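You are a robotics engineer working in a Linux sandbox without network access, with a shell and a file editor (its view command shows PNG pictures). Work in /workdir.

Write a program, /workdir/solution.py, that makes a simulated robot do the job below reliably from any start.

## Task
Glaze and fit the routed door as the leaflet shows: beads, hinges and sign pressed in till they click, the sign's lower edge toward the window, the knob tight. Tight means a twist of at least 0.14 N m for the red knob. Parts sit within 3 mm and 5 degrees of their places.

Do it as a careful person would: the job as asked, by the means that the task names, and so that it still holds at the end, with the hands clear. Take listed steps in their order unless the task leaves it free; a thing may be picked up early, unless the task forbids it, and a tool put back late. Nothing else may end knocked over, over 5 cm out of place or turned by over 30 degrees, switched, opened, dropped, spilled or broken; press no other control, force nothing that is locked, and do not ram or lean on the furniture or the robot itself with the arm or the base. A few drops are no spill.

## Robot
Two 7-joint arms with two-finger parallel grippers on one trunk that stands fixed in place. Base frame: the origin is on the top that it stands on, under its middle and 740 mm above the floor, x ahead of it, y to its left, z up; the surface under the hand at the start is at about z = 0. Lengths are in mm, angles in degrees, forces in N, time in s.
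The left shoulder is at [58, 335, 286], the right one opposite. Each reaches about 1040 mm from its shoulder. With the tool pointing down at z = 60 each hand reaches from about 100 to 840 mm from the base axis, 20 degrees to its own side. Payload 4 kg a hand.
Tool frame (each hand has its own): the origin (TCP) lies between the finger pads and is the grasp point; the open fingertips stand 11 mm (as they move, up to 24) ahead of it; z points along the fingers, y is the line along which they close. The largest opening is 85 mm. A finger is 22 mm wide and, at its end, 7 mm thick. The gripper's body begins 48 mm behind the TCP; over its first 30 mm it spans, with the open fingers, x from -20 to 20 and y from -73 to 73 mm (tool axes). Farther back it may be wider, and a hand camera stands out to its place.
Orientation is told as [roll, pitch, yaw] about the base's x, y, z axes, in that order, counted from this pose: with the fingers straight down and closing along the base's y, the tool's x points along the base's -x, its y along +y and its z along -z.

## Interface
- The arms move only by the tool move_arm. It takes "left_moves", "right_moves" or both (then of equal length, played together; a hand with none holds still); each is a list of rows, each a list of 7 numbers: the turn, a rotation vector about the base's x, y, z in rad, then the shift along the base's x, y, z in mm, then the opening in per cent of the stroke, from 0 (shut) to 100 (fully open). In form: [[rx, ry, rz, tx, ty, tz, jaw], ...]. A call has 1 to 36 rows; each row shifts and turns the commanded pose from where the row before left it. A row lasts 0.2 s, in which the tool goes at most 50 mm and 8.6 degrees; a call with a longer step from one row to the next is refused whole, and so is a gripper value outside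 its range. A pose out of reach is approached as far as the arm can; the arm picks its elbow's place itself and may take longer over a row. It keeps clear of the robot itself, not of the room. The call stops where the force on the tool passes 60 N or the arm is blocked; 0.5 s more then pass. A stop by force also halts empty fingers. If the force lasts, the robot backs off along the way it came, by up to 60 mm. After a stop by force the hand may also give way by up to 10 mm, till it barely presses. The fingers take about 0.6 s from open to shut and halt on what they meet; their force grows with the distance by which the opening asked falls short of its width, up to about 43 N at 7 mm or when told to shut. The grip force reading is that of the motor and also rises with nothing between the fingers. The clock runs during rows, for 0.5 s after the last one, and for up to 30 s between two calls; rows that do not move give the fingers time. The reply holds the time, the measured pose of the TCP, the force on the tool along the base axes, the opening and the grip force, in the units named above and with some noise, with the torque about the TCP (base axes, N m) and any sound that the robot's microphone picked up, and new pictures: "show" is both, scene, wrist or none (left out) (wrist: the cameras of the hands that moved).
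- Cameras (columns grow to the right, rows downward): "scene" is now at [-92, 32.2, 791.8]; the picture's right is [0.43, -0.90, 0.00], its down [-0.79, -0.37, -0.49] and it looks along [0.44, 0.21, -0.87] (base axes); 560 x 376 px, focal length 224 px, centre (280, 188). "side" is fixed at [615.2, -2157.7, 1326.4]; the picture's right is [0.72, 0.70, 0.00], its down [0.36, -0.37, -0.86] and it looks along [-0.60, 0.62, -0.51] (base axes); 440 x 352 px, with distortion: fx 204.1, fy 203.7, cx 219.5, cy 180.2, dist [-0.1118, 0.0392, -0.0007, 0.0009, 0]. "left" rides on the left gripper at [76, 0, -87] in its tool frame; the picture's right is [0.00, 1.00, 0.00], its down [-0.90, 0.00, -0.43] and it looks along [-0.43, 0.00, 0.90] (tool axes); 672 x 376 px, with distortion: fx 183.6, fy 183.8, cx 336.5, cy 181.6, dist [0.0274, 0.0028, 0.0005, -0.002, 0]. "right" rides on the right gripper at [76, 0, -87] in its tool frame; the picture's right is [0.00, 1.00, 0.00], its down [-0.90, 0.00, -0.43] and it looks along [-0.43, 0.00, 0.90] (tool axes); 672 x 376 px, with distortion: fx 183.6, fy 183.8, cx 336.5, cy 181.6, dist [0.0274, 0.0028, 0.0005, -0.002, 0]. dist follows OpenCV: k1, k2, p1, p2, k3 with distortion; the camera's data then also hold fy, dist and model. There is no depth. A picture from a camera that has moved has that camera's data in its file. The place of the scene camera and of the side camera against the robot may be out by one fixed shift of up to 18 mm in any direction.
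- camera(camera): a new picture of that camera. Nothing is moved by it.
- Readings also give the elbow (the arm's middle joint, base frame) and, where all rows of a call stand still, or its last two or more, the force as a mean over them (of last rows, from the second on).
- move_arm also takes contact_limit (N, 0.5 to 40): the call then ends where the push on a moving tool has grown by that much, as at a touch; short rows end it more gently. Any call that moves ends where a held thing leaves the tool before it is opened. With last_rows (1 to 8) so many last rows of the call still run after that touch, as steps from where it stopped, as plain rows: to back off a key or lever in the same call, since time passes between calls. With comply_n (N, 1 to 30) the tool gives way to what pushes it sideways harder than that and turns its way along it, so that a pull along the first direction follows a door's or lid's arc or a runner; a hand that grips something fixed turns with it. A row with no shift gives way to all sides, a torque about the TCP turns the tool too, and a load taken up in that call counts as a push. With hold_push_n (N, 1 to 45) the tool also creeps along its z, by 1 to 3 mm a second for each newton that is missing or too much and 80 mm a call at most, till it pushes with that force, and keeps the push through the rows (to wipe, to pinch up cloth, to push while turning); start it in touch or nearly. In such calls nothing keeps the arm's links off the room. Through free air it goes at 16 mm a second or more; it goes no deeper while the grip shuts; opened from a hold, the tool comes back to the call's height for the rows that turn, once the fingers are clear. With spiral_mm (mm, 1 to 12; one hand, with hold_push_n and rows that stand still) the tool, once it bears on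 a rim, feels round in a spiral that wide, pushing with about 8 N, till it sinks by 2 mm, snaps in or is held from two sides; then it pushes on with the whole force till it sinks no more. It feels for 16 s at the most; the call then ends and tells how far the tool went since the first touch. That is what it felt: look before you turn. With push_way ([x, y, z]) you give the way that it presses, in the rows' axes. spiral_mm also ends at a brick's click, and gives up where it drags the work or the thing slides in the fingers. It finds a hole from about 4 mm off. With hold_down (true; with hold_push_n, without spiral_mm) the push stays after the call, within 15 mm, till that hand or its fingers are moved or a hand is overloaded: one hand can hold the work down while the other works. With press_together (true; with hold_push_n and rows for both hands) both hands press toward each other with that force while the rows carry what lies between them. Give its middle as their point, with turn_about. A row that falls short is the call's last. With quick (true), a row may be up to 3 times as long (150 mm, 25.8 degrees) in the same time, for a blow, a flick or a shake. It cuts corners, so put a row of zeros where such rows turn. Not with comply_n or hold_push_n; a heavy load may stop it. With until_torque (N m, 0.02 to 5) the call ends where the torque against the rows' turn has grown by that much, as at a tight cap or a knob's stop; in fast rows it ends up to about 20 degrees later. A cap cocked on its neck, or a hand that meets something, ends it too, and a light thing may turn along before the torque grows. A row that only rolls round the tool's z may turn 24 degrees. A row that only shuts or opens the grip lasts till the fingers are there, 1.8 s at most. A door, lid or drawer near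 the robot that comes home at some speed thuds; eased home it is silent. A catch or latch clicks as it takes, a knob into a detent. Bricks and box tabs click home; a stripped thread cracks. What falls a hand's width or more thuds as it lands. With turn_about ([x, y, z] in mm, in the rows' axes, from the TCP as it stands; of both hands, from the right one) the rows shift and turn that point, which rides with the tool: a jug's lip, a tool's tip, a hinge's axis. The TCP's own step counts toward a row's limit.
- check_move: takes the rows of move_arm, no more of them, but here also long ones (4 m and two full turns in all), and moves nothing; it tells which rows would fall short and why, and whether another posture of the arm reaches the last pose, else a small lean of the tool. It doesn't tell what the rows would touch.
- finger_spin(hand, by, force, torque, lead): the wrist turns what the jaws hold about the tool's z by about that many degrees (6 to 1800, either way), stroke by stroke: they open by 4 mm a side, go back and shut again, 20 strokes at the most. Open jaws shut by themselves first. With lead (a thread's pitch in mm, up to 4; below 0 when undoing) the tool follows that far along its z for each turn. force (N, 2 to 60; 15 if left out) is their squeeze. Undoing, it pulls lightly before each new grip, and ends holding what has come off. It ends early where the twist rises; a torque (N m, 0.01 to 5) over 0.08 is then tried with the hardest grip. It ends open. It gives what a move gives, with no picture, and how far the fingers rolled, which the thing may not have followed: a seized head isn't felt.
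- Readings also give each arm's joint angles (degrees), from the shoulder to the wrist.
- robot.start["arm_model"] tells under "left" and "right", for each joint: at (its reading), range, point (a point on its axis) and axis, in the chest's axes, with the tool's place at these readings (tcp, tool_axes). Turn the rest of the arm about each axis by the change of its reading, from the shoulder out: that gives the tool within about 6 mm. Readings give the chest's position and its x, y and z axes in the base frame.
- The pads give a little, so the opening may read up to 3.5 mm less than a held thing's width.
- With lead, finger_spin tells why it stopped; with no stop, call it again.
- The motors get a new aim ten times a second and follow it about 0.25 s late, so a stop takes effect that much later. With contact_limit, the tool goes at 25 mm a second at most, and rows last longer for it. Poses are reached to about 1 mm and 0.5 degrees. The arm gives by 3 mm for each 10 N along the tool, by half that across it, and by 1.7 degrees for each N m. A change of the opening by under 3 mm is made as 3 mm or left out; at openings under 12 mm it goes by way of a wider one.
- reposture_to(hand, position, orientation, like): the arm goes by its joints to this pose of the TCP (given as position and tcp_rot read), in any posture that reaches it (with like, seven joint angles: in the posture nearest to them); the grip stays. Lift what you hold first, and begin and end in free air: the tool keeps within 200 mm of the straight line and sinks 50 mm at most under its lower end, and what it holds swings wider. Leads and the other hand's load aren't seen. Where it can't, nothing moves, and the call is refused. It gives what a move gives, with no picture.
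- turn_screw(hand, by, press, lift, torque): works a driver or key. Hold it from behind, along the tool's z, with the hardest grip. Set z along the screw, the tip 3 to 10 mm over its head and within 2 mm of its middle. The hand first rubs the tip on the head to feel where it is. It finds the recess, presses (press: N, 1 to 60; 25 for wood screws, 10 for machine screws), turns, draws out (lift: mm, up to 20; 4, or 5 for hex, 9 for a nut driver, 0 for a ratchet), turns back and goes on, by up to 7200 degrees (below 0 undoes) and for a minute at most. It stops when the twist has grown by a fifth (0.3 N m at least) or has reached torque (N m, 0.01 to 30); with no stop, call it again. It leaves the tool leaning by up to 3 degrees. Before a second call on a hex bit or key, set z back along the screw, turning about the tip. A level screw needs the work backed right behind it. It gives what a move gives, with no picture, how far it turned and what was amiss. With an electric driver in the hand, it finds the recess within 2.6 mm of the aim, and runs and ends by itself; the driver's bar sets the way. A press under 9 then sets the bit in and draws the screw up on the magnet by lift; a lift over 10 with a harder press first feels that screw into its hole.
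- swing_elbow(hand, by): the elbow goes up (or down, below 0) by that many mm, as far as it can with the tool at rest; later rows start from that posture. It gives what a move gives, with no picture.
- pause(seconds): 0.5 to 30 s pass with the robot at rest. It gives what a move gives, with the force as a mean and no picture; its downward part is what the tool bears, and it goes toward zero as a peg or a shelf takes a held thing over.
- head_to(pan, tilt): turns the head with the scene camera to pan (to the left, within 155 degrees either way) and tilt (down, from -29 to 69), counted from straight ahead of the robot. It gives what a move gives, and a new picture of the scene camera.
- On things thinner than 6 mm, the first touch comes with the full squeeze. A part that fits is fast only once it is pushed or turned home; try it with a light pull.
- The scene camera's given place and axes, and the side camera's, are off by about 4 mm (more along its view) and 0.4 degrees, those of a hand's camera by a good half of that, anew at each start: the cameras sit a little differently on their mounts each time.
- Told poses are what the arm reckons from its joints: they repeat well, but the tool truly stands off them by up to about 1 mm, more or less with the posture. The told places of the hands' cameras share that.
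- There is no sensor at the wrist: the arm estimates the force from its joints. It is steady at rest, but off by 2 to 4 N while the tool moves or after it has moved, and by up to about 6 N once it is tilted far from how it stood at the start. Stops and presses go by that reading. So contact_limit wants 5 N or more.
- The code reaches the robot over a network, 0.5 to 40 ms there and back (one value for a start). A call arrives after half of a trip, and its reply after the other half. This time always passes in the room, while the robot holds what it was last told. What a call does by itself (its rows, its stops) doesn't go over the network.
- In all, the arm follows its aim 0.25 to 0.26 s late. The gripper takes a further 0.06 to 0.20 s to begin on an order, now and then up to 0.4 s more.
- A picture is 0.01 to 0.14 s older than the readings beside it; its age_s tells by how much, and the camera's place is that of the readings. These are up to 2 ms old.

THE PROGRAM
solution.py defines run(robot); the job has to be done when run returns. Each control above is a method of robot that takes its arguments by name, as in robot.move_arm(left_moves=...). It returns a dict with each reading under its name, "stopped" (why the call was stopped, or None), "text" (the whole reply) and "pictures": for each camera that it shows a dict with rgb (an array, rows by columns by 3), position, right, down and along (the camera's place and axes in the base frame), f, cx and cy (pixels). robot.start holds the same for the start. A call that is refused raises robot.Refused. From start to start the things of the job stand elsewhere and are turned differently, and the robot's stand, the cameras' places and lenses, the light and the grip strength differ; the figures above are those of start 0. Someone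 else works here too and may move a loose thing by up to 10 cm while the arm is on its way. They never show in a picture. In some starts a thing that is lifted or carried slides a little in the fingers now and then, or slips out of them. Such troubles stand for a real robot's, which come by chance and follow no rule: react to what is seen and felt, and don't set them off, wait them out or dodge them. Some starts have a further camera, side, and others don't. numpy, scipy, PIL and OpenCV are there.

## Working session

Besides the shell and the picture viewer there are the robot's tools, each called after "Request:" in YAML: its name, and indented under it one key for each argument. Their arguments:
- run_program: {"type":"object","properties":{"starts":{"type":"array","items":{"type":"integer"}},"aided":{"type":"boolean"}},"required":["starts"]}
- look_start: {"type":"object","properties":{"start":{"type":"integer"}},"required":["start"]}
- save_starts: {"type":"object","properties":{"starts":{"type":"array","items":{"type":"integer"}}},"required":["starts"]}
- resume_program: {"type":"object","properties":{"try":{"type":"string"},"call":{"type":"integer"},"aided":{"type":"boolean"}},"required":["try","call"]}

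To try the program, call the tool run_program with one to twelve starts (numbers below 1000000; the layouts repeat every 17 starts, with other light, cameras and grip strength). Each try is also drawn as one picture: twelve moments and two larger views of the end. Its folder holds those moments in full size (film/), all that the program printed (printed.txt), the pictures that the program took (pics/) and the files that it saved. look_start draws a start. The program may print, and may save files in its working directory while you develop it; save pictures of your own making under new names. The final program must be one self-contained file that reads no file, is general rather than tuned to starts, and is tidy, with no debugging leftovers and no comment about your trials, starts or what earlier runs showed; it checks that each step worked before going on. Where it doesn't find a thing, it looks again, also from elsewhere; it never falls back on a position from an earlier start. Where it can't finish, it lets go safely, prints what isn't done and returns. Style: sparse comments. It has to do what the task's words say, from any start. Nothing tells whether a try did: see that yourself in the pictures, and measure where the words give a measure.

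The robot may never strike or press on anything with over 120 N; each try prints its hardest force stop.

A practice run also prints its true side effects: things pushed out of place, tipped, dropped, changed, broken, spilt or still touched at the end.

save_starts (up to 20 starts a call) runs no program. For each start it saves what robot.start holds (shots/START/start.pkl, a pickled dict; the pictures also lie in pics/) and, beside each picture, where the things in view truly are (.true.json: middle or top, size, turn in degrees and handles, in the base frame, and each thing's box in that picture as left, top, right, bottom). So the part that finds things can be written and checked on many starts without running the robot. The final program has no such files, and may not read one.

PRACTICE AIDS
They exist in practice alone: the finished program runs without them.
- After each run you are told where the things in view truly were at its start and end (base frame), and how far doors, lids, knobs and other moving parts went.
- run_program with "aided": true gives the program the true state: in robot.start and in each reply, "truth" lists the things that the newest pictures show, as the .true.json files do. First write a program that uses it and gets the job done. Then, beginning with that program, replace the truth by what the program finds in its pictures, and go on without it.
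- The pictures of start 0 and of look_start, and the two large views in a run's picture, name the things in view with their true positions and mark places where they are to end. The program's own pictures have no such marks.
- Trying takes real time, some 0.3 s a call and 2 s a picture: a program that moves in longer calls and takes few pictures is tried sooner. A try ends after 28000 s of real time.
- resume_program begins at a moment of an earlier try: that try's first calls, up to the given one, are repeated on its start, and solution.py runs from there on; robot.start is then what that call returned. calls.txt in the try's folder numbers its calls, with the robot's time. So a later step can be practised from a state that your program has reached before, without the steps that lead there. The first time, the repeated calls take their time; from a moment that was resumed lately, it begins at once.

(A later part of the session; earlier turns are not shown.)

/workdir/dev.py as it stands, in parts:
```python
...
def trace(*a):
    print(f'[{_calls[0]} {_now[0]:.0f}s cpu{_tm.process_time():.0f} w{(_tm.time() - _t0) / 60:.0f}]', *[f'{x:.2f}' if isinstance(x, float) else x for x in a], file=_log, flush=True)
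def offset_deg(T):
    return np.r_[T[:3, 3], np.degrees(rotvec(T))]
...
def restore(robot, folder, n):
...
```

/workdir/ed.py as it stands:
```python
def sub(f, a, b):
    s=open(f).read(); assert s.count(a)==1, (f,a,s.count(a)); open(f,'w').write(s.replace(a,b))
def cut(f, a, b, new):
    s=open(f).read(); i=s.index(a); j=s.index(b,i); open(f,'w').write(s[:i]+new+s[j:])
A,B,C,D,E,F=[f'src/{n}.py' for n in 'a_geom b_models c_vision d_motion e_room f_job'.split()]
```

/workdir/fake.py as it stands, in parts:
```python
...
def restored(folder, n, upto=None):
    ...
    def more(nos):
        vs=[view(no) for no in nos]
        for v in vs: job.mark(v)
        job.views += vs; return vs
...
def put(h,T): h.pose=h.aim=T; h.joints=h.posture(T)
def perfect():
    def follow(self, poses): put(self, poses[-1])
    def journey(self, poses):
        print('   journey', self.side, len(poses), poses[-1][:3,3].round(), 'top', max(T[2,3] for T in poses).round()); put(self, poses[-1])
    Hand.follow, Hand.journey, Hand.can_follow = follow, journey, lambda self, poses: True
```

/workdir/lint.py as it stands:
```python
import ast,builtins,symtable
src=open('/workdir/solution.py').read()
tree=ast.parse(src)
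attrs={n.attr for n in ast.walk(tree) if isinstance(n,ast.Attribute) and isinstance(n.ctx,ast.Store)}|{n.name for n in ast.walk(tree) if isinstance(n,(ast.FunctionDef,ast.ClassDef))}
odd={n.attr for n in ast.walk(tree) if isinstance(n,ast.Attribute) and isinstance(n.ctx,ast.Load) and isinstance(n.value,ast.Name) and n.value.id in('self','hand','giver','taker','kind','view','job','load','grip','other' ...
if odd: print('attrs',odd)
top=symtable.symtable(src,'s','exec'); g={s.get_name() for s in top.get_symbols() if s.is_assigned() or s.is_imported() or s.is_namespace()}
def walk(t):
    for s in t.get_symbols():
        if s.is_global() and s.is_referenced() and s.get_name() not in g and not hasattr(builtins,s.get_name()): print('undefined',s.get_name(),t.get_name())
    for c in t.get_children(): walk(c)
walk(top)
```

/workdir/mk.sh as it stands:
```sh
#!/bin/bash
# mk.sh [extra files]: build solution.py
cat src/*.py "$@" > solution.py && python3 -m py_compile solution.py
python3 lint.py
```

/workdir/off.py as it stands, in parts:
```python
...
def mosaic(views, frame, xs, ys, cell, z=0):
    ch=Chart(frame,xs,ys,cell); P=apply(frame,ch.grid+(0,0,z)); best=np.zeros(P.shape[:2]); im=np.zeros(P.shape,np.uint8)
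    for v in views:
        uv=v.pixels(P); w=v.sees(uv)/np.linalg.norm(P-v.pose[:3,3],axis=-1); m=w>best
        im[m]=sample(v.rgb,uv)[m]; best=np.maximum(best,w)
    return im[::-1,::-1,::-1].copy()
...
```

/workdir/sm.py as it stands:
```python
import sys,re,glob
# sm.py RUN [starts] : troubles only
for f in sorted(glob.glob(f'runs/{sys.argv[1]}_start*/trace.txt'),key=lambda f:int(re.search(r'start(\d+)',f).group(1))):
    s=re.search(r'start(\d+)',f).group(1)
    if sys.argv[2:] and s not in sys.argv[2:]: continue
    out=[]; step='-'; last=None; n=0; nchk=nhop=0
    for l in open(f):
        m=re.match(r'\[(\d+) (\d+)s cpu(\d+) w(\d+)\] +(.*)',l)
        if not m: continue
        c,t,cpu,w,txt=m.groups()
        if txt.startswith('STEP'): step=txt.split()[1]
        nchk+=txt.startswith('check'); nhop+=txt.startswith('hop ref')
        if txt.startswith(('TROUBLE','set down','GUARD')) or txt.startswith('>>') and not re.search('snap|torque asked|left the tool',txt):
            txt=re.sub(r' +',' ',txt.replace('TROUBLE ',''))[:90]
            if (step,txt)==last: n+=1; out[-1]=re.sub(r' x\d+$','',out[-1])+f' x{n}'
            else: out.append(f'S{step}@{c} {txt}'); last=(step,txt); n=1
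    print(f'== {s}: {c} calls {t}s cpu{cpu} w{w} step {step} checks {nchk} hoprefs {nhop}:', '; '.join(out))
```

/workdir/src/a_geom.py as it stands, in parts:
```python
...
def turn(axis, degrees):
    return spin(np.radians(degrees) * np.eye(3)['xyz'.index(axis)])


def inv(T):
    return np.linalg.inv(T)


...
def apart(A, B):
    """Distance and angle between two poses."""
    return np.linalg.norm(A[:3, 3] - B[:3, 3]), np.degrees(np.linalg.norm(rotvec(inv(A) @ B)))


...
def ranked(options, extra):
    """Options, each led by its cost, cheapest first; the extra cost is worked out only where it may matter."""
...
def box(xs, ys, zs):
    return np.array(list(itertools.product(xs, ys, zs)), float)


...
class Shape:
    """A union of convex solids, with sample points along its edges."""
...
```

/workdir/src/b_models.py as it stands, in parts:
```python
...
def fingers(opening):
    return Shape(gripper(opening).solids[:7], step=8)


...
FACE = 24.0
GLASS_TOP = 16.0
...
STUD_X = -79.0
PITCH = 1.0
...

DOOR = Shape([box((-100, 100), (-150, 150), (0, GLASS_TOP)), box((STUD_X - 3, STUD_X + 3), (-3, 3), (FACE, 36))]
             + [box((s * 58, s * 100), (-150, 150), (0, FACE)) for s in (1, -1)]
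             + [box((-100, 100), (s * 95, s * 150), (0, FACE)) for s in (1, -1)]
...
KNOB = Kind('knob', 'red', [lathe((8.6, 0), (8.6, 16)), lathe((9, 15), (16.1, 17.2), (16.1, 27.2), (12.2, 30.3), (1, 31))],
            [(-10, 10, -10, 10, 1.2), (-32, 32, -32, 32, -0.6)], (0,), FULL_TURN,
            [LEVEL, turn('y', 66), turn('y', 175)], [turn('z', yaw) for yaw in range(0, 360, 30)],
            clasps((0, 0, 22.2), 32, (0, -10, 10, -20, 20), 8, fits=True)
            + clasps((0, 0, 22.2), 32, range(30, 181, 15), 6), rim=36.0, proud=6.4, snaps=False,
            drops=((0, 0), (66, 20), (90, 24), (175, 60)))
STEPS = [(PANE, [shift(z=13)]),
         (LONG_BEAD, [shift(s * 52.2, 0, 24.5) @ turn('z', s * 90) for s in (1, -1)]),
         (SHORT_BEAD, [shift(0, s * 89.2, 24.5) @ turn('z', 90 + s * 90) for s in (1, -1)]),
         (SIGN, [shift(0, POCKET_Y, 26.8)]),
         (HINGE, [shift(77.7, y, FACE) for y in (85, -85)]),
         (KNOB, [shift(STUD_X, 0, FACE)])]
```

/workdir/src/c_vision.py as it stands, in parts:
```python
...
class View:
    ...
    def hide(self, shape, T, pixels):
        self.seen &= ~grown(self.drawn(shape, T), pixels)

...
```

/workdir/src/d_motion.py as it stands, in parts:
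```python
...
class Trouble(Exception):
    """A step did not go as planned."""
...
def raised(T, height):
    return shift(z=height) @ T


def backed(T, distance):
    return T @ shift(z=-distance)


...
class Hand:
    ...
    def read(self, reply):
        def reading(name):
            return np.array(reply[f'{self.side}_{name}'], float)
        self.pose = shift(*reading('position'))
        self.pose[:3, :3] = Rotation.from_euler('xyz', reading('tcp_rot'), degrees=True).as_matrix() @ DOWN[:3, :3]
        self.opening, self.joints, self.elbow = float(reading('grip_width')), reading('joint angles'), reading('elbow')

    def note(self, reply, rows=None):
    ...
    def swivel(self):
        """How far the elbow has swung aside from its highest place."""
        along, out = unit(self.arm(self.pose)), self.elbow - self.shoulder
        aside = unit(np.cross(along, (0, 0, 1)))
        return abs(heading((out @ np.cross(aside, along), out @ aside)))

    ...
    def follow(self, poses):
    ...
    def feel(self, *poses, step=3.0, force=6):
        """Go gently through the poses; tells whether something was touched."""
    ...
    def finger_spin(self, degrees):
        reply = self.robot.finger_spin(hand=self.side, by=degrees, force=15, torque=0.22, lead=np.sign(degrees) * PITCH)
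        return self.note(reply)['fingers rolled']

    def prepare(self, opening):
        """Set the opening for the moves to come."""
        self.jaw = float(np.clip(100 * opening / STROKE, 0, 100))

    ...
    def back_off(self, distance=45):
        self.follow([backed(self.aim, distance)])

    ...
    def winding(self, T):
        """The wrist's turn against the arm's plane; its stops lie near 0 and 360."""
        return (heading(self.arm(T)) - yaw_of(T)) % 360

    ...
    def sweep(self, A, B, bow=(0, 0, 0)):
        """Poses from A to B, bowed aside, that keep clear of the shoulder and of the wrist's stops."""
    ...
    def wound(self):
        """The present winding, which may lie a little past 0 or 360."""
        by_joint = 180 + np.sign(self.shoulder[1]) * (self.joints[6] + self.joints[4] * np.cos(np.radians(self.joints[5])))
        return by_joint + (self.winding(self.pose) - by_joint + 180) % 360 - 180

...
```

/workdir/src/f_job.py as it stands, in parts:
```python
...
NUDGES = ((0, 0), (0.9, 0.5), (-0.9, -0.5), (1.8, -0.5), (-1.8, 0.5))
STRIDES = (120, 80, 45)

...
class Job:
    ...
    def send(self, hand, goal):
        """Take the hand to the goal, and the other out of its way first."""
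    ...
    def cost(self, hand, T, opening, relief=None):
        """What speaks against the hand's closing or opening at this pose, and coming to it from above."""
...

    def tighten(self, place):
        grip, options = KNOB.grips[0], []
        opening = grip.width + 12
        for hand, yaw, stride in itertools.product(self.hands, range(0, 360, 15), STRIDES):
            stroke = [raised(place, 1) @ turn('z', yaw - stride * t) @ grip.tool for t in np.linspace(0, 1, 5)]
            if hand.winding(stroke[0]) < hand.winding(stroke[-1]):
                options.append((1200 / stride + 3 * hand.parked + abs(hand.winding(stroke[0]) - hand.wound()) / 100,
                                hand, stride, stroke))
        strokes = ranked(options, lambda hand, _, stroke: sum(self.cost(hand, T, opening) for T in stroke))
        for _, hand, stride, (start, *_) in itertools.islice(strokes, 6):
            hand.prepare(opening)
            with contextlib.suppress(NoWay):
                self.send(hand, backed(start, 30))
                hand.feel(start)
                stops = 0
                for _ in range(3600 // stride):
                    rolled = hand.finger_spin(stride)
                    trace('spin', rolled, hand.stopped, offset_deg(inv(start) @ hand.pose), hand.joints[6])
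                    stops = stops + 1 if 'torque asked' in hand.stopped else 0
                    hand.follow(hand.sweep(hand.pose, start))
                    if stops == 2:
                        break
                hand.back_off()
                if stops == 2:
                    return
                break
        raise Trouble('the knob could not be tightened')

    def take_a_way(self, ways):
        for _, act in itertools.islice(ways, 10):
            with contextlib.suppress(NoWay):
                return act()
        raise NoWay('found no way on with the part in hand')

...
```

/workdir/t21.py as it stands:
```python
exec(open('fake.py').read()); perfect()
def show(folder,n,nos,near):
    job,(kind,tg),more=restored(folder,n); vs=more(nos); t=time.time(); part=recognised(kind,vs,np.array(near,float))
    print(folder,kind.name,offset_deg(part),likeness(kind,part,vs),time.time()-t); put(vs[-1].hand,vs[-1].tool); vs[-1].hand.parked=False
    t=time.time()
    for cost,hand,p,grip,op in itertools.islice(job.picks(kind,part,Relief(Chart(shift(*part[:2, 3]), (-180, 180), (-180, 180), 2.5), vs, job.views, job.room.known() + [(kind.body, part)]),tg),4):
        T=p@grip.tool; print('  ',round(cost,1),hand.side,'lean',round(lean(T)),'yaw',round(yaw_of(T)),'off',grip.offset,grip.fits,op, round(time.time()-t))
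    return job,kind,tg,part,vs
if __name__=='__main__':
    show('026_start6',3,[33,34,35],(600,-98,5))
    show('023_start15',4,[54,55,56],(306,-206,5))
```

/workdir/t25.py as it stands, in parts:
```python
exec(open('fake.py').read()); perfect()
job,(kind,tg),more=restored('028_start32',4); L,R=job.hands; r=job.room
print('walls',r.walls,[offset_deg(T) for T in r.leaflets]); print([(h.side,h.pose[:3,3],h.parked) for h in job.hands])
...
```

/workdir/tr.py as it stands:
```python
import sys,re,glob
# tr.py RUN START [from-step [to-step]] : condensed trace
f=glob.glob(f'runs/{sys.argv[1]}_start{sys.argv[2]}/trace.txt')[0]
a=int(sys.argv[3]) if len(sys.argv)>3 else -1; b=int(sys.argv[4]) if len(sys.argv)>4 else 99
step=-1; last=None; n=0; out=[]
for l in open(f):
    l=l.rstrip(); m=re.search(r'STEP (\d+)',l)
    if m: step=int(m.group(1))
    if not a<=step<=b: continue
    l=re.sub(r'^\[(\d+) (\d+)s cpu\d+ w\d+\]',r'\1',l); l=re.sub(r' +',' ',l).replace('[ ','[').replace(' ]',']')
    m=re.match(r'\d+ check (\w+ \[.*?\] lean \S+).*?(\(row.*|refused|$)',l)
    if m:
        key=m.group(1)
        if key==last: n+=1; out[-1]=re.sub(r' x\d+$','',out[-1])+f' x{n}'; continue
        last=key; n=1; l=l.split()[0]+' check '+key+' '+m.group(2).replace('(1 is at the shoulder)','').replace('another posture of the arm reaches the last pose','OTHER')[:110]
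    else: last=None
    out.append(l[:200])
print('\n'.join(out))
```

```bash
cd /workdir; cut -c1-330 runs/029_start18/trace.txt | sed 's/\[[0-9]* [0-9]*s cpu[0-9]* w[0-9]*\]//; s/  */ /g'
```

```text
 now [172.2 310. 112.6] 230.11 [ 81.8 56.3 4.6 51.6 -3.9 72.2 -48. ] [240.9 642.7 300. ] [-32.6 8.7 32.4 99.6 -5. 73.2 126.4] [116. 15.9 518.9] [113.1 371. 701. ]
 0 wind 79.97 cost inf gap -30.68 cam [ 97. 310. 149.] right hand would fall short: row 3, 4, 5, 6, 7, 8, 9, 10, 11, 12, 13, 14, 15, 16, 17, 18, 19, 20, 21, 22 (row 3: the arm would meet the robot's body; short by 1.0 mm and 6.0 degrees; no clear posture reaches the last pose from here; it does with the tool turne
 15 wind 64.97 cost inf gap -26.90 cam [ 99. 290. 149.] right hand would fall short: row 3, 4, 5, 6, 7, 8, 9, 10, 11, 12, 13, 14, 15, 16, 17, 18, 19, 20, 21, 22, 23, 24 (row 3: the arm would meet the robot's body; short by 1.0 mm and 6.0 degrees; no clear posture reaches the last pose from here; it does with the t
 30 wind 49.97 cost inf gap -16.81 cam [107. 272. 149.] right hand would fall short: row 3, 4, 5, 6, 7, 8, 9, 10, 11, 12, 13, 14, 15, 16, 17, 18, 19, 20, 21, 22, 23, 24, 25, 26, 27 (row 3: the arm would meet the robot's body; short by 1.0 mm and 6.0 degrees; no clear posture reaches the last pose from here; it doe
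 45 wind 34.97 cost inf gap 3.89 cam [119. 256. 149.] right hand would fall short: row 3, 4, 5, 6, 7, 8, 9, 10, 11, 12, 13, 14, 15, 16, 17, 18, 19, 20, 21, 22, 23, 24, 25, 26, 27, 28 (row 3: the arm would meet the robot's body; short by 1.0 mm and 6.0 degrees; no clear posture reaches the last pose from here; it 
 60 wind 19.97 cost inf gap -2.16 cam [135. 244. 149.] right hand would fall short: row 3, 4, 5, 6, 7, 8, 9, 10, 11, 12, 13, 14, 15, 16, 17, 18, 19, 20, 21, 22, 23, 24, 25, 26, 27, 28, 29, 30, 31 (row 3: the arm would meet the robot's body; short by 0.0 mm and 6.0 degrees; no clear posture reaches the last pose fr
 75 wind 4.97 cost inf gap 0.40 cam [153. 236. 149.] right hand would fall short: row 2, 3, 4, 5, 6, 7, 8, 9, 10, 11, 12, 13, 14, 15, 16, 17, 18 (row 2: the arm would meet the robot's body; short by 0.0 mm and 6.0 degrees; no clear posture reaches the last pose from here; it does with the tool turned by [4.0, 14
 90 wind 349.97 cost inf gap -2.16 cam [173. 234. 149.] right hand would fall short: row 16, 17, 18 (row 16: the arm would meet the robot's body; short by 1.0 mm and 7.0 degrees; no clear posture reaches the last pose from here; it does with the tool turned by [0.0, 15.0, 0.0] degrees about the base axes)
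 105 wind 334.97 cost inf gap 0.20 cam [192. 236. 149.] right hand would fall short: row 15 (row 15: the arm would meet the robot's body; short by 1.0 mm and 6.0 degrees; no clear posture reaches the last pose from here; it does with the tool turned by [8.0, 13.0, 0.0] degrees about the base axes)
 120 wind 319.97 cost 5.22 gap 13.57 cam [211. 244. 149.] every row is in reach
 135 wind 304.97 cost 2.71 gap 17.25 cam [226. 256. 149.] every row is in reach
 150 wind 289.97 cost 5.67 gap 11.56 cam [238. 272. 149.] every row is in reach
 165 wind 274.97 cost 4.38 gap 13.79 cam [246. 290. 149.] every row is in reach
 180 wind 259.97 cost 5.67 gap 11.56 cam [249. 310. 149.] every row is in reach
 195 wind 244.97 cost 4.65 gap 13.30 cam [246. 329. 149.] every row is in reach
 210 wind 229.97 cost 1.69 gap 19.92 cam [238. 348. 149.] every row is in reach
 225 wind 214.97 cost inf gap 7.95 cam [226. 363. 149.] every row is in reach
 240 wind 199.97 cost inf gap -2.16 cam [211. 375. 149.] right hand would fall short: row 4, 5, 6 (row 4: the arm would meet the robot's body; short by 4.0 mm and 6.0 degrees; no clear posture reaches the last pose from here; it does with the tool turned by [8.0, 13.0, 0.0] degrees about the base axes)
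 255 wind 184.97 cost inf gap 0.40 cam [192. 383. 149.] right hand would fall short: row 3, 4, 5, 6, 7 (row 3: the arm would meet the robot's body; short by 2.0 mm and 4.0 degrees; no clear posture reaches the last pose from here; it does with the tool turned by [4.0, 14.0, 0.0] degrees about the base axes)
 270 wind 169.97 cost inf gap -2.16 cam [173. 386. 149.] right hand would fall short: row 3, 4, 5, 6, 7, 8, 9 (row 3: the arm would meet the robot's body; short by 2.0 mm and 5.0 degrees; no clear posture reaches the last pose from here; it does with the tool turned by [0.0, 15.0, 0.0] degrees about the base axes)
 285 wind 154.97 cost inf gap 0.20 cam [153. 383. 149.] right hand would fall short: row 3, 4, 5, 6, 7, 8, 9, 10, 11 (row 3: the arm would meet the robot's body; short by 1.0 mm and 6.0 degrees; no clear posture reaches the last pose from here; it does with the tool turned by [8.0, 13.0, 0.0] degrees about the bas
 300 wind 139.97 cost inf gap -4.48 cam [135. 375. 149.] right hand would fall short: row 3, 4, 5, 6, 7, 8, 9, 10, 11, 12, 13, 14 (row 3: the arm would meet the robot's body; short by 1.0 mm and 6.0 degrees; no clear posture reaches the last pose from here; it does with the tool turned by [4.0, 14.0, 0.0] degrees 
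 315 wind 124.97 cost inf gap -23.74 cam [119. 363. 149.] right hand would fall short: row 3, 4, 5, 6, 7, 8, 9, 10, 11, 12, 13, 14, 15, 16, 17 (row 3: the arm would meet the robot's body; short by 1.0 mm and 5.0 degrees; no clear posture reaches the last pose from here; it does with the tool turned by [0.0, 15.0, 
 330 wind 109.97 cost inf gap -22.20 cam [107. 348. 149.] right hand would fall short: row 3, 4, 5, 6, 7, 8, 9, 10, 11, 12, 13, 14, 15, 16, 17, 18 (row 3: the arm would meet the robot's body; short by 1.0 mm and 5.0 degrees; no clear posture reaches the last pose from here; it does with the tool turned by [15.0, 2
 345 wind 94.97 cost inf gap -29.22 cam [ 99. 329. 149.] right hand would fall short: row 3, 4, 5, 6, 7, 8, 9, 10, 11, 12, 13, 14, 15, 16, 17, 18, 19, 20 (row 3: the arm would meet the robot's body; short by 1.0 mm and 5.0 degrees; no clear posture reaches the last pose from here; it does with the tool turned by [
```

```bash
cd /workdir; cat > b1.py <<'EOF'

def run(robot):
    job, todo = restore(robot, '028_start18', 8)
    L, R = job.hands
    for h in job.hands: h.aim = h.pose
    L.parked = True
    place = job.room.door @ todo[0][1]
    grip = KNOB.grips[0]; R.prepare(44)
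    at = lambda yaw: raised(place, 1) @ turn('z', yaw) @ grip.tool
    R.follow(R.sweep(R.pose, backed(at(185), 30))); R.feel(at(185))
    for yaw, by in ((185, 30), (185, 30), (190, 45), (190, 45), (170, 120), (170, 120), (170, 20), (150, 20), (200, 60), (200, 60)):
        R.follow(R.sweep(R.pose, at(yaw)))
        j = R.joints.copy()
        rolled = R.finger_spin(by)
        trace(yaw, by, 'rolled', rolled, R.stopped, offset_deg(inv(at(yaw)) @ R.pose), j, R.joints, R.swivel())
EOF
./mk.sh dev.py b1.py
```

```text
(no output)
```

Request:
resume_program:
  try: "028_start18"
  call: 567

```text
start 18: the program ran to its end; ended at 981 s after 22 calls; force stops 0; side effects: glaze knob is still touched; picture: runs/030_start18/film.png
truly, at the start (base frame, mm): window pane middle [115.0, 583.0, 22.0], turned 6.0 degrees; long glazing bead middle [246.0, 120.0, 9.0], turned 2.0 degrees; long glazing bead middle [289.0, 61.0, 9.0], turned -2.0 degrees; short glazing bead middle [470.0, 0.0, 6.0], turned -171.0 degrees; knock-in hinge middle [298.0, 547.0, 13.0], turned -106.0 degrees; knock-in hinge middle [376.0, 580.0, 13.0], turned 125.0 degrees; red knob middle [375.0, -137.0, 16.0], turned 95.0 degrees; leaflet middle [529.0, -580.0, 133.0], turned -90.0 degrees; hinge side middle [260.0, -335.0, 47.0], turned 180.0 degrees; grooved shelf middle [260.0, -298.0, 42.0], turned -90.0 degrees; plain side middle [260.0, -386.0, 41.0], turned 180.0 degrees; grooved shelf middle [260.0, -254.0, 42.0], turned -90.0 degrees; leaflet middle [501.0, 288.0, 133.0], turned -90.0 degrees; hinge block middle [290.0, 700.0, 8.0], turned -90.0 degrees; end board middle [260.0, -210.0, 46.0], turned -90.0 degrees; board stand middle [260.0, -276.0, 15.0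], turned -90.0 degrees
truly, at the end (base frame, mm): window pane middle [250.0, 310.0, 21.0], turned -90.0 degrees; long glazing bead middle [303.0, 310.0, 25.0], turned -90.0 degrees; long glazing bead middle [198.0, 310.0, 25.0], turned -90.0 degrees; short glazing bead middle [250.0, 221.0, 25.0], turned 90.0 degrees; short glazing bead middle [250.0, 399.0, 25.0], turned -90.0 degrees; first aid sign middle [250.0, 433.0, 27.0], turned -90.0 degrees; knock-in hinge middle [337.0, 395.0, 31.0], turned -90.0 degrees; knock-in hinge middle [337.0, 225.0, 31.0], turned -90.0 degrees; red knob middle [170.0, 310.0, 45.0], turned 168.0 degrees; routed door frame middle [250.0, 310.0, 21.0], turned -90.0 degrees; pane rest middle [138.0, 574.0, 7.0], turned 0.0 degrees; hinge block middle [290.0, 700.0, 8.0], turned -90.0 degrees; leaflet middle [501.0, 288.0, 133.0], turned -90.0 degrees
```

```bash
cd /workdir; cut -c1-330 runs/030_start18/trace.txt | sed 's/ cpu[0-9]* w[0-9]*//; s/  */ /g'
```

```text
[4 874s] 185 30 rolled 30.00 [ 0.37 -0.06 0.47 -0.25 0.14 30.03] [ 83.7 59.6 9.4 54.5 -8.6 66.6 -70.2] [ 86.1 59.9 15.7 54.6 -14.5 67.3 -97.3] 11.43
[6 881s] 185 30 rolled 30.00 [-0.54 0.06 -0.23 -0.14 -0.25 29.73] [ 83.4 59.5 8.9 54.5 -8.5 66.6 -70.4] [ 85.8 59.7 15.1 54.9 -14.3 67.1 -97. ] 11.17
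[8 888s] 190 45 rolled 45.00 [-0.44 0.54 -0.63 0.09 0.04 45.13] [ 82.9 59.3 7.6 55. -7.1 66. -66.3] [ 86.7 59.5 17. 55.6 -15.9 66.7 -106.5] 12.58
[10 898s] 190 45 rolled 45.00 [-0.69 -0.32 -0.23 0.31 -0.21 44.83] [ 82.5 59.3 6.9 55. -6.8 65.9 -66.2] [ 86.4 59.4 16.4 55.7 -15.6 66.4 -106.4] 12.27
[12 918s] >> stopped: the grip shut on nothing
[12 918s] 170 120 rolled 30.00 the grip shut on nothing [ 22.56 -8.33 -1.13 -0.35 1.45 -29.76] [ 84.4 59.7 11.2 54.4 -10.3 66.9 -84.7] [ 80.4 60.5 4.7 51.8 -2.9 67.7 -57.2] 1.76
[14 954s] >> stopped: the arm has no room for the strokes
[14 954s] 170 120 rolled 62.00 the arm has no room for the strokes [-1.43 0.16 -1.93 0.32 -0.16 14.53] [ 83.9 59.2 10.2 55.3 -9.6 66.2 -85. ] [ 93.7 61.7 35.3 56.2 -32.9 70.3 -87.5] 29.13
[16 960s] 170 20 rolled 20.00 [-0.72 0.13 -0.23 -0.12 0.08 20.13] [ 91.9 61.4 30.7 55.3 -28.5 69.6 -75.4] [ 92. 61.5 31.2 55.3 -29. 69.9 -95.2] 25.42
[18 966s] 150 20 rolled 20.00 [ 0.06 -0.03 -0.43 0.22 -0.06 19.83] [ 91.9 61.6 31.2 55.1 -29. 69.9 -95.2] [ 92.5 61.4 32.2 55.8 -29.9 69.6 -114.2] 26.58
[20 976s] 200 60 rolled 60.00 [-0.38 -0.24 -0.33 0.09 0.05 60.13] [ 86.5 59.9 16.8 54.7 -15.6 67.4 -51.7] [ 91. 60.9 28.2 55.5 -26.3 68.9 -106.4] 22.76
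[22 981s] >> stopped: the arm has no room for the strokes
[22 981s] 200 60 rolled 0.00 the arm has no room for the strokes [-0.32 -0.96 -0.43 0. 0.1 -0.07] [ 85.9 59.7 14.9 54.8 -13.8 67.1 -52.7] [ 85.9 59.6 14.9 54.9 -13.9 66.8 -52.6] 10.78
```

```bash
cd /workdir; cat runs/02[368]_*/trace.txt | grep ' spin ' | sed 's/.* spin [0-9.-]* //; s/\[.*//' | sort | uniq -c; cat > e1.py <<'EOF'
from ed import *
sub(F,"STRIDES = (120, 80, 45)","STRIDES = (120, 80, 45, 30)")
cut(F,"    def tighten(self","    def take_a_way(",'''    def tighten(self, place):
        """Screw the knob on, stroke by stroke, till it twice withstands the twist."""
        grip, options = KNOB.grips[0], []
        opening = grip.width + 12
        for hand, yaw, stride in itertools.product(self.hands, range(0, 360, 10), STRIDES[min(self.misses, 3):]):
            stroke = [raised(place, 1) @ turn('z', yaw - roll) @ grip.tool
                      for roll in (0, -20, stride / 3, stride * 2 / 3, stride + 20)]
            if hand.winding(stroke[1]) < hand.winding(stroke[-1]):
                options.append((1200 / stride + 3 * hand.parked + abs(hand.winding(stroke[0]) - hand.wound()) / 100,
                                hand, stride, stroke))
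        strokes = ranked(options, lambda hand, _, stroke: sum(self.cost(hand, T, opening) for T in stroke))
        for _, hand, stride, (start, *_) in itertools.islice(strokes, 6):
            hand.prepare(opening)
            with contextlib.suppress(NoWay):
                self.send(hand, backed(start, 30))
                break
        else:
            raise Trouble('the knob could not be reached on its stud')
        stops, amiss = 0, hand.feel(start) and apart(hand.pose, start)[0] > 3
        for _ in range(3600 // stride):
            if stops == 2 or amiss:
                break
            hand.finger_spin(stride)
            trace('spin', stride, hand.stopped, offset_deg(inv(start) @ hand.pose), hand.joints[6])
            stops = stops + 1 if 'torque asked' in hand.stopped else 0
            amiss = hand.stopped and not stops
            hand.follow(hand.sweep(hand.pose, start))
        hand.back_off()
        if stops < 2:
            raise Trouble('the knob could not be tightened')

''')
sub(D,"""        reply = self.robot.finger_spin(hand=self.side, by=degrees, force=15, torque=0.22, lead=np.sign(degrees) * PITCH)
        return self.note(reply)['fingers rolled']
""","""        self.note(self.robot.finger_spin(hand=self.side, by=degrees, force=15, torque=0.22, lead=PITCH))
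""")
EOF
python3 e1.py; cat > t27.py <<'EOF'
exec(open('fake.py').read()); perfect()
Hand.feel=lambda self,*p,**k: (put(self,p[-1]),False)[1]
def fs(self,d): print(self.side,d,round(self.winding(self.pose))); self.stopped='torque asked'
Hand.finger_spin=fs; Hand.back_off=lambda s:0; trace=lambda *a:0
for f in ['028_start%d'%n for n in (18,22,23,13,16,26,19,21,24)]+['023_start0','023_start3','026_start8','026_start11','026_start12']:
    job,(kind,tg),more=restored(f,8); t=time.time(); job.tighten(job.room.door@tg); print(f,round(time.time()-t))
job,(kind,tg),more=restored('028_start32',4); job.room.parts=[(k,t) for k,ts in STEPS for t in ts][:8]; job.tighten(job.room.door@STEPS[-1][1][0])
EOF
python3 t27.py | grep -v journey | uniq | tr '\n' ';'
```

```text
    314  
     41 the arm has no room for the strokes 
     30 the jaws are shut, and hold nothing 
     35 the twist at the wrist rose to the torque asked for 
     30 the wrist has no room to roll 
right 45 250;028_start18 1;right 120 162;028_start22 1;right 120 169;028_start23 1;right 120 162;028_start13 1;right 120 162;028_start16 0;right 120 162;028_start26 0;right 120 169;028_start19 1;right 120 72;028_start21 0;right 120 162;028_start24 0;right 120 169;023_start0 1;right 120 72;023_start3 1;right 120 169;026_start8 1;right 120 169;026_start11 1;right 120 168;026_start12 1;right 120 75;
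```

```bash
cd /workdir; python3 sm.py 028 14 27 2>&1 | cut -c1-900; python3 tr.py 028 27 1 2 | grep -v swivel | cut -c1-150 | head -32; python3 tr.py 028 16 5 5 | cut -c1-150;  python3 tr.py 028 22 8 | head -16 | cut -c1-150
```

```text
== 14: 1045 calls 1528s cpu220 w36 step 7 checks 0 hoprefs 0: S1@101 the long bead has moved; S4@357 the short bead slipped out of the left hand; S4@383 the short bead slipped out of the right hand; S5@507 >> the left tool went since the first touch: [-2.1, 3.6, -0.2]; S7@600 set down; S7@602 the hinge slipped out of the left hand; S7@638 set down x14
== 27: 1085 calls 1271s cpu171 w36 step 6 checks 200 hoprefs 1: S1@101 a finger met something beside the long bead x2; S1@142 the long bead slipped out of the left hand; S4@405 the short bead slipped out of the right hand; S6@507 the hinge slipped out of the left hand; S6@532 set down x10; S6@760 the grip on the hinge failed; S6@1085 GUARD
80 STEP 1 long bead
89 found long bead [285.61 28.9 5.5] [-89.95 -3.39 3.39] like 0.95 [16, 17, 18] 4.18
89 pick right cost 21.02 lean 6.00 offset 36 fits False 24
98 pregrasp 19 [0.09 0.35 -0.06 -0.01 0.24 -0.03] like 0.94 0.96
100 met [-0.05 0.72 3.55]
101 TROUBLE a finger met something beside the long bead
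110 found long bead [286.18 29.04 5.5] [-89.95 -3.42 3.41] like 0.96 [20, 21, 22] 3.61
110 pick left cost 23.39 lean 6.00 offset 36 fits False 24
119 pregrasp 23 [0.9 -0.05 0.09 -0. 0.07 0.] like 0.98 0.98
121 met [-0.1 -0.14 3.88]
122 TROUBLE a finger met something beside the long bead
131 found long bead [285.2 28.96 5.5] [-89.95 -3.42 3.42] like 0.96 [24, 25, 26] 4.14
131 pick left cost 29.08 lean 26.00 offset 56 fits False 24
137 pregrasp 27 [-1.33 -0.13 0.35 0.03 0.28 0.07] like 0.93 0.95
140 shut 17.30 off [0.92 0.04 0.18]
140 handover [370. 0. 95.] offset 0 pitch 0.00
142 TROUBLE the long bead slipped out of the left hand
155 found long bead [276.8 27.4 5.5] [-89.95 -3.45 3.45] like 0.97 [28, 29, 30] 4.49
155 pick left cost 13.71 lean 0.00 offset -56 fits False 31
159 pregrasp 31 [-0.84 -0.2 -0.07 -0. 0.24 0.08] like 0.95 0.96
162 shut 17.30 off [-0.24 0.26 -0.86]
162 handover [370. 0. 95.] offset 0 pitch 0.00
177 swung 32 [-1.41 0.42 1.74 0.07 -0.16 0.53] like [np.float64(0.9), np.float64(0.92)]
179 pregrasp 34 [0.76 -0.01 0.12 0. -0.2 0.04] like 0.91 0.92
182 shut 10.90 off [1.25 -0.64 0.03]
199 in hand 35 [-0. 0.01 -0.38] like 0.89 0.89
199 door [1.07 -0.79 0.05] 0.12
201 in -1 [0.06 0.1 0.18 0.11 -0.1 -0.14]
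202 wall -0.03 stopped in row 9 (right hand): the force
204 down [0.26 1.21 1.47] stopped in row 4 (right hand): the force
206 side [0.26 -1.09 2.47]
207 >> heard: snap
393 STEP 5 sign
397 swivel left 24.18 [41. 32. -45. 115. 33. 46. 49.]
406 found sign [99.38 55.4 5.8] [0. -0. 114.16] like 0.97 [48, 49, 50]
406 pick right cost 14.78 lean 6.00 offset -34 fits True 40
414 swivel right 16.78 [22. 18. -52. 130. 18. 37. 7.]
416 swivel right 18.42 [52. 31. -34. 126. 32. 26. 4.]
418 pregrasp 51 [-0.44 -0.19 0.02 -0.02 0. 0.19] like 0.96 0.96
421 shut 26.10 off [0.14 -0.37 -0.37]
426 in hand 52 [0.01 -0.02 -0.51] like 0.96 0.96
426 legibility 0.44 -0.46
426 door [-0.39 -1.38 -0.1] 0.09
427 at [0.37 -0.11 -0.9 -0.1 0.3 0.03] stopped in row 8 (right hand): the force
429 >> the right tool went since the first touch: [0.7, 2.0, 0.1]
429 at [1.09 -2.32 -0.12 -0.56 -0.1 -0.37] stopped in row 3 (right hand): it sank a
431 at [1.23 -2.12 1.4 -0.57 -0.1 -0.27] stopped in row 18 (right hand): the forc
431 end [1.33 2. -1.33 -0.6 0.1 0.21]
438 touch 1.30
439 >> heard: snap
439 secure sign 0.10 True
459 STEP 8 knob
461 swivel left 19.54 [16. 30. -36. 113. 33. 42. 102.]
463 swivel left 19.05 [39. 38. -28. 90. 20. 57. 87.]
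471 found knob [230.01 -17.77 -0.] [-0. 0. 11.97] like 0.97 [63, 64, 65]
471 pick right cost 1.35 lean 0.00 offset 0 fits True 46
480 pregrasp 66 [-0.41 0.28 -0.09 -0. -0.02 0.19] like 0.95 0.96
483 shut 31.20 off [0.28 -0.52 0.54]
486 swivel right 19.93 [66. 64. -19. 44. 18. 74. -19.]
488 in hand 67 [-0. -0. -0.09] like 0.89 0.89
488 door [0.07 -0.17 -0.04] 0.05
489 at [0.17 -0.73 -10.69 0.1 0.1 -0.13] stopped in row 8 (right hand): the force
490 >> the right tool went since the first touch: [0.5, 1.6, -0.1]
490 at [1.64 -0.99 -5.99 -0. -0.2 -0.43] stopped in row 3 (right hand): it sank a
490 end [-0.11 1.8 5.99 -0.17 0.1 0.43]
496 spin 120.00 [1.28 -0.53 -0.13 0. 0. 120.07] -112.30
498 spin 120.00 [1.49 -0.9 0.37 0.17 0.04 119.77] -111.80
```

```bash
cd /workdir; cat > t28.py <<'EOF'
exec(open('fake.py').read())
job,(kind,tg),more=restored('028_start27',1); vs=job.views[2:10]+more([16,17,18,20,21,22])
for v in vs: v.seen[:]=True; v.hide(fingers(85),v.tool,3)
ims=[]
for sel in (vs[:8],vs[8:]):
    im=mosaic(sel,job.room.door,(-150,150),(-220,200),0.5,z=6)
    for x,y in ((114,164),(100,150)):
        cv2.rectangle(im,(int((200-y)*2),int((150-x)*2)),(int((200+y)*2),int((150+x)*2)),(255,0,255),1)
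    ims.append(im)
cv2.imwrite('v/a.png',np.hstack(ims))
EOF
python3 t28.py
```

```text
(no output)
```

View /workdir/v/a.png

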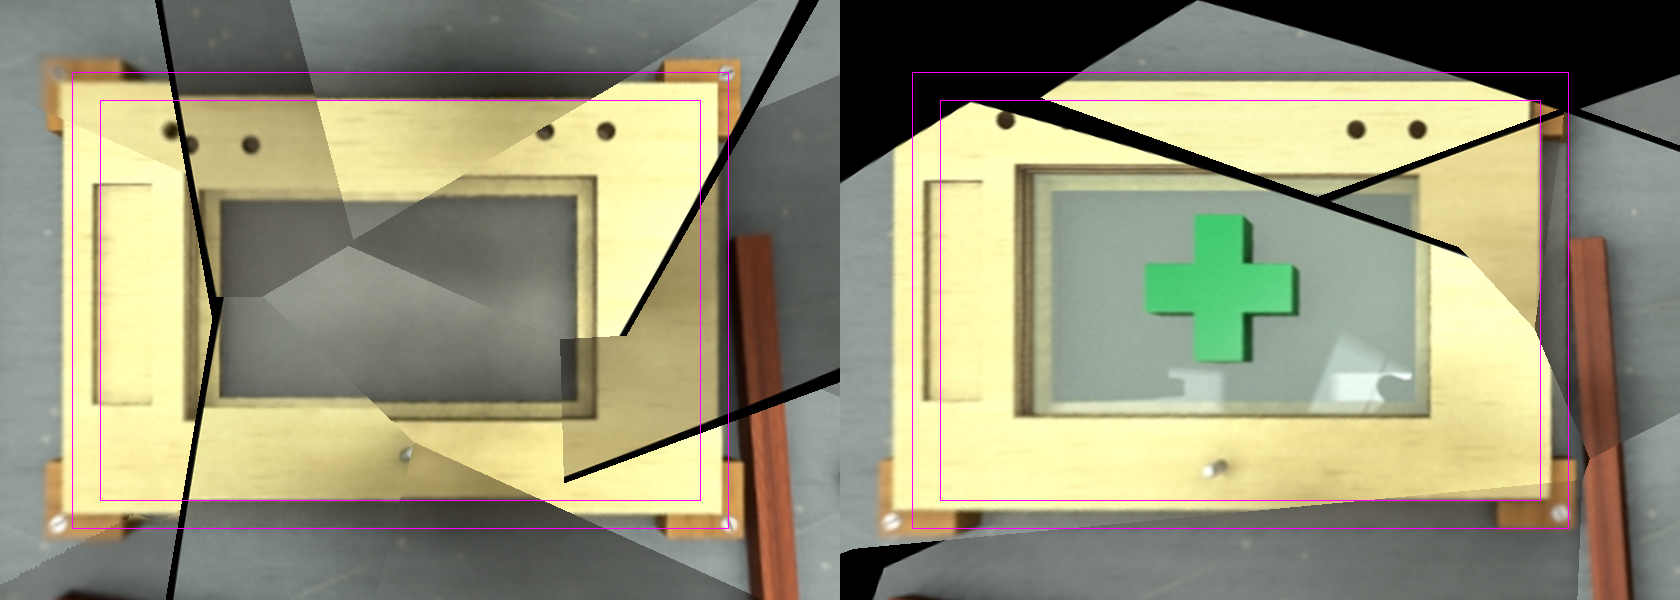

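```bash
cd /workdir; cat > e1.py <<'EOF'
from ed import *
sub(B,"DOOR = Shape([box((-100, 100), (-150, 150), (0, GLASS_TOP)), box((STUD_X - 3, STUD_X + 3), (-3, 3), (FACE, 36))]\n","DOOR = Shape([box((-114, 114), (-164, 164), (0, 6)), box((-100, 100), (-150, 150), (0, GLASS_TOP)),\n              box((STUD_X - 3, STUD_X + 3), (-3, 3), (FACE, 36))]\n")
EOF
python3 e1.py; cat > t22.py <<'EOF'
__name__='x'; exec(open('t21.py').read())
job,kind,tg,part,vs=show('028_start27',1,[16,17,18],(286,28,5))
EOF
python3 t22.py; python3 tr.py 028 14 5 5 | cut -c1-150; python3 tr.py 028 21 5 5 | cut -c1-150 | tail -12; grep -h -A3 'in hand' runs/02[68]*/trace.txt | grep -A3 -B1 legib | grep -E ' at | door ' | cut -d']' -f2- | cut -c1-70 | paste - - | head -30
```

```text
028_start27 long bead [285.62  28.9    5.5  -89.95  -3.39   3.39] 0.9542710086113035 0.9554195404052734
   30.8 left lean 26 yaw 4 off -56 False 24 2
   30.8 left lean 26 yaw 4 off 56 False 24 2
   34.2 right lean 26 yaw -176 off -56 False 24 2
   34.2 right lean 26 yaw -176 off 56 False 24 2
449 STEP 5 sign
455 swivel right 17.16 [11. 17. -55. 122. 19. 50. 38.]
457 swivel right 24.62 [41. 29. -50. 120. 32. 45. 48.]
461 swivel right 20.31 [59. 42. -28. 86. 22. 58. 67.]
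466 found sign [78.05 114.07 5.8] [0. -0. -134.42] like 0.96 [63, 64, 65]
466 pick right cost 30.01 lean 12.00 offset -34 fits True 40
471 pregrasp 66 [0.05 0.46 -0.07 0.03 0.21 0.12] like 0.94 0.96
474 shut 25.80 off [0.2 0.13 -0.3]
474 handover [300. 0. 95.] offset 34 pitch 18.00
482 swivel left 20.70 [4. 22. -53. 116. 13. 39. -152.]
485 swung 67 [-0.68 0.09 -0.26 0.01 -2.06 -0.22] like [np.float64(0.99), np.float64(0.77)]
487 pregrasp 69 [0.4 0.08 2.36 0.07 -1.28 0.14] like 0.98 0.98
490 shut 25.80 off [-0.16 0.19 0.58]
494 swivel right 18.70 [36. 16. 70. 113. -22. 68. -101.]
496 swivel right 21.46 [-2. 16. 75. 100. -16. 76. -100.]
497 joints right [241. -642. 300.] [-6. 14. 67. 100. -13. 75. -104.]
500 swivel left 17.27 [-24. 32. -30. 117. 14. 49. -44.]
502 swivel left 18.40 [-31. 42. -26. 106. 24. 56. -9.]
504 in hand 70 [0. -0. 6.92] like 0.91 0.92
504 legibility -0.03 -0.14
504 door [0.55 -1.43 -0.5] 0.10
505 at [-1.08 0.27 -3.68 -0.14 -0.1 -0.13] stopped in row 7 (left hand): the force
507 >> the left tool went since the first touch: [-2.1, 3.6, -0.2]
507 at [-2.76 -3.32 -2.92 -1.08 0.11 -1.18] stopped in row 3 (left hand): it sank an
509 at [-1.11 -3.32 0.54 -1.08 0.01 -1.18] stopped in row 15 (left hand): the force
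509 end [-1.21 1.96 -0.17 -0.67 -0.01 1.46]
516 touch 2.00
518 secure sign 1.80 False
521 swivel left 17.34 [-51. 28. -34. 117. 23. 42. 45.]
523 swivel left 20.58 [-54. 32. -36. 107. 25. 49. 85.]
531 found sign [350.85 433.95 29.8] [0. -0. 1.01] like 0.95 [71, 72, 73]
537 touch 1.50
538 >> heard: snap
538 secure sign 0.20 True
349 swivel right 19.58 [57. 71. -17. 32. 6. 84. 116.]
351 in hand 46 [0.01 -0.02 1.21] like 0.96 0.96
351 legibility 0.37 -0.37
351 door [-1.38 -1.13 0.07] 0.06
352 at [0.02 0.21 -1.74 -0.3 0.2 -0.02] stopped in row 8 (right hand): the force
354 >> the right tool went since the first touch: [0.6, 1.3, -0.3]
354 at [-0.76 1.91 -0.98 0.65 0.61 1.15]
356 at [-1.09 1.7 -0.85 0.43 0.9 0.75] stopped in row 20 (right hand): the forc
356 end [0.87 1.9 1.22 -0.58 0.9 -0.65]
363 touch 1.50
364 >> heard: snap
364 secure sign 0.30 True
 door [-0.51 -2.39 -0.04] 0.07	   at [ 0.14  0.56 -1.55  0.13  0.2   0.12] stopped in row 7 (left han
 door [-2.64  1.69  0.03] 0.10	   at [ 0.4   0.03 -1.15  0.11  0.1  -0.09] stopped in row 9 (right ha
 door [ 0.56 -1.09  0.02] 0.10	   at [-0.76  0.38 -0.97 -0.1   0.1  -0.04] stopped in row 8 (right ha
 door [ 1.24 -2.93  0.34] 0.07	   at [-0.05 -0.33 -3.05  0.    0.1  -0.17] stopped in row 7 (left han
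 door [ 2.4  -0.04 -0.05] 0.04	   at [ 0.   -0.39 -1.59  0.19  0.    0.06] stopped in row 8 (right ha
 door [-0.12 -1.71  0.02] 0.08	   at [-0.14 -0.66 -1.88 -0.1   0.   -0.08] stopped in row 8 (right ha
 door [-2.37 -2.2  -0.02] 0.08	   at [-0.48 -0.19 -1.15  0.2   0.2  -0.15] stopped in row 8 (left han
 door [ 1.25 -0.23  0.21] 0.08	   at [-0.12 -0.4  -0.64 -0.2   0.1   0.04] stopped in row 7 (right ha
 door [-0.22 -1.35 -0.15] 0.08	   at [ 0.35  0.22 -1.51  0.1   0.    0.27] stopped in row 7 (left han
 door [ 0.55 -1.43 -0.5 ] 0.10	   at [-1.08  0.27 -3.68 -0.14 -0.1  -0.13] stopped in row 7 (left han
 door [-0.39 -1.38 -0.1 ] 0.09	   at [ 0.37 -0.11 -0.9  -0.1   0.3   0.03] stopped in row 8 (right ha
 door [-0.85 -2.37 -0.04] 0.08	   at [-0.56  0.18 -3.9  -0.12  0.1  -0.12] stopped in row 7 (left han
 door [ 0.44 -2.44  0.13] 0.08	   at [ 0.4  -0.28 -1.25 -0.    0.1   0.17] stopped in row 7 (left han
 door [-1.38 -1.13  0.07] 0.06	   at [ 0.02  0.21 -1.74 -0.3   0.2  -0.02] stopped in row 8 (right ha
 door [-2.73 -1.92  0.11] 0.07	   at [ 1.12  0.04 -2.31  0.1   0.2  -0.33] stopped in row 8 (left han
 door [-2.44 -2.23 -0.02] 0.14	   at [ 0.71  0.3  -1.35  0.   -0.1   0.1 ] stopped in row 8 (left han
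 door [-2.01 -1.76 -0.05] 0.08	   at [ 0.27 -0.78 -0.9  -0.1   0.1   0.04] stopped in row 8 (right ha
 door [-1.86 -2.09  0.01] 0.13	   at [ 0.15 -0.12 -1.44  0.09 -0.   -0.1 ] stopped in row 6 (right ha
 door [-2.15 -2.06  0.05] 0.07	   at [ 0.24 -0.35 -1.   -0.1   0.2  -0.07] stopped in row 8 (left han
```

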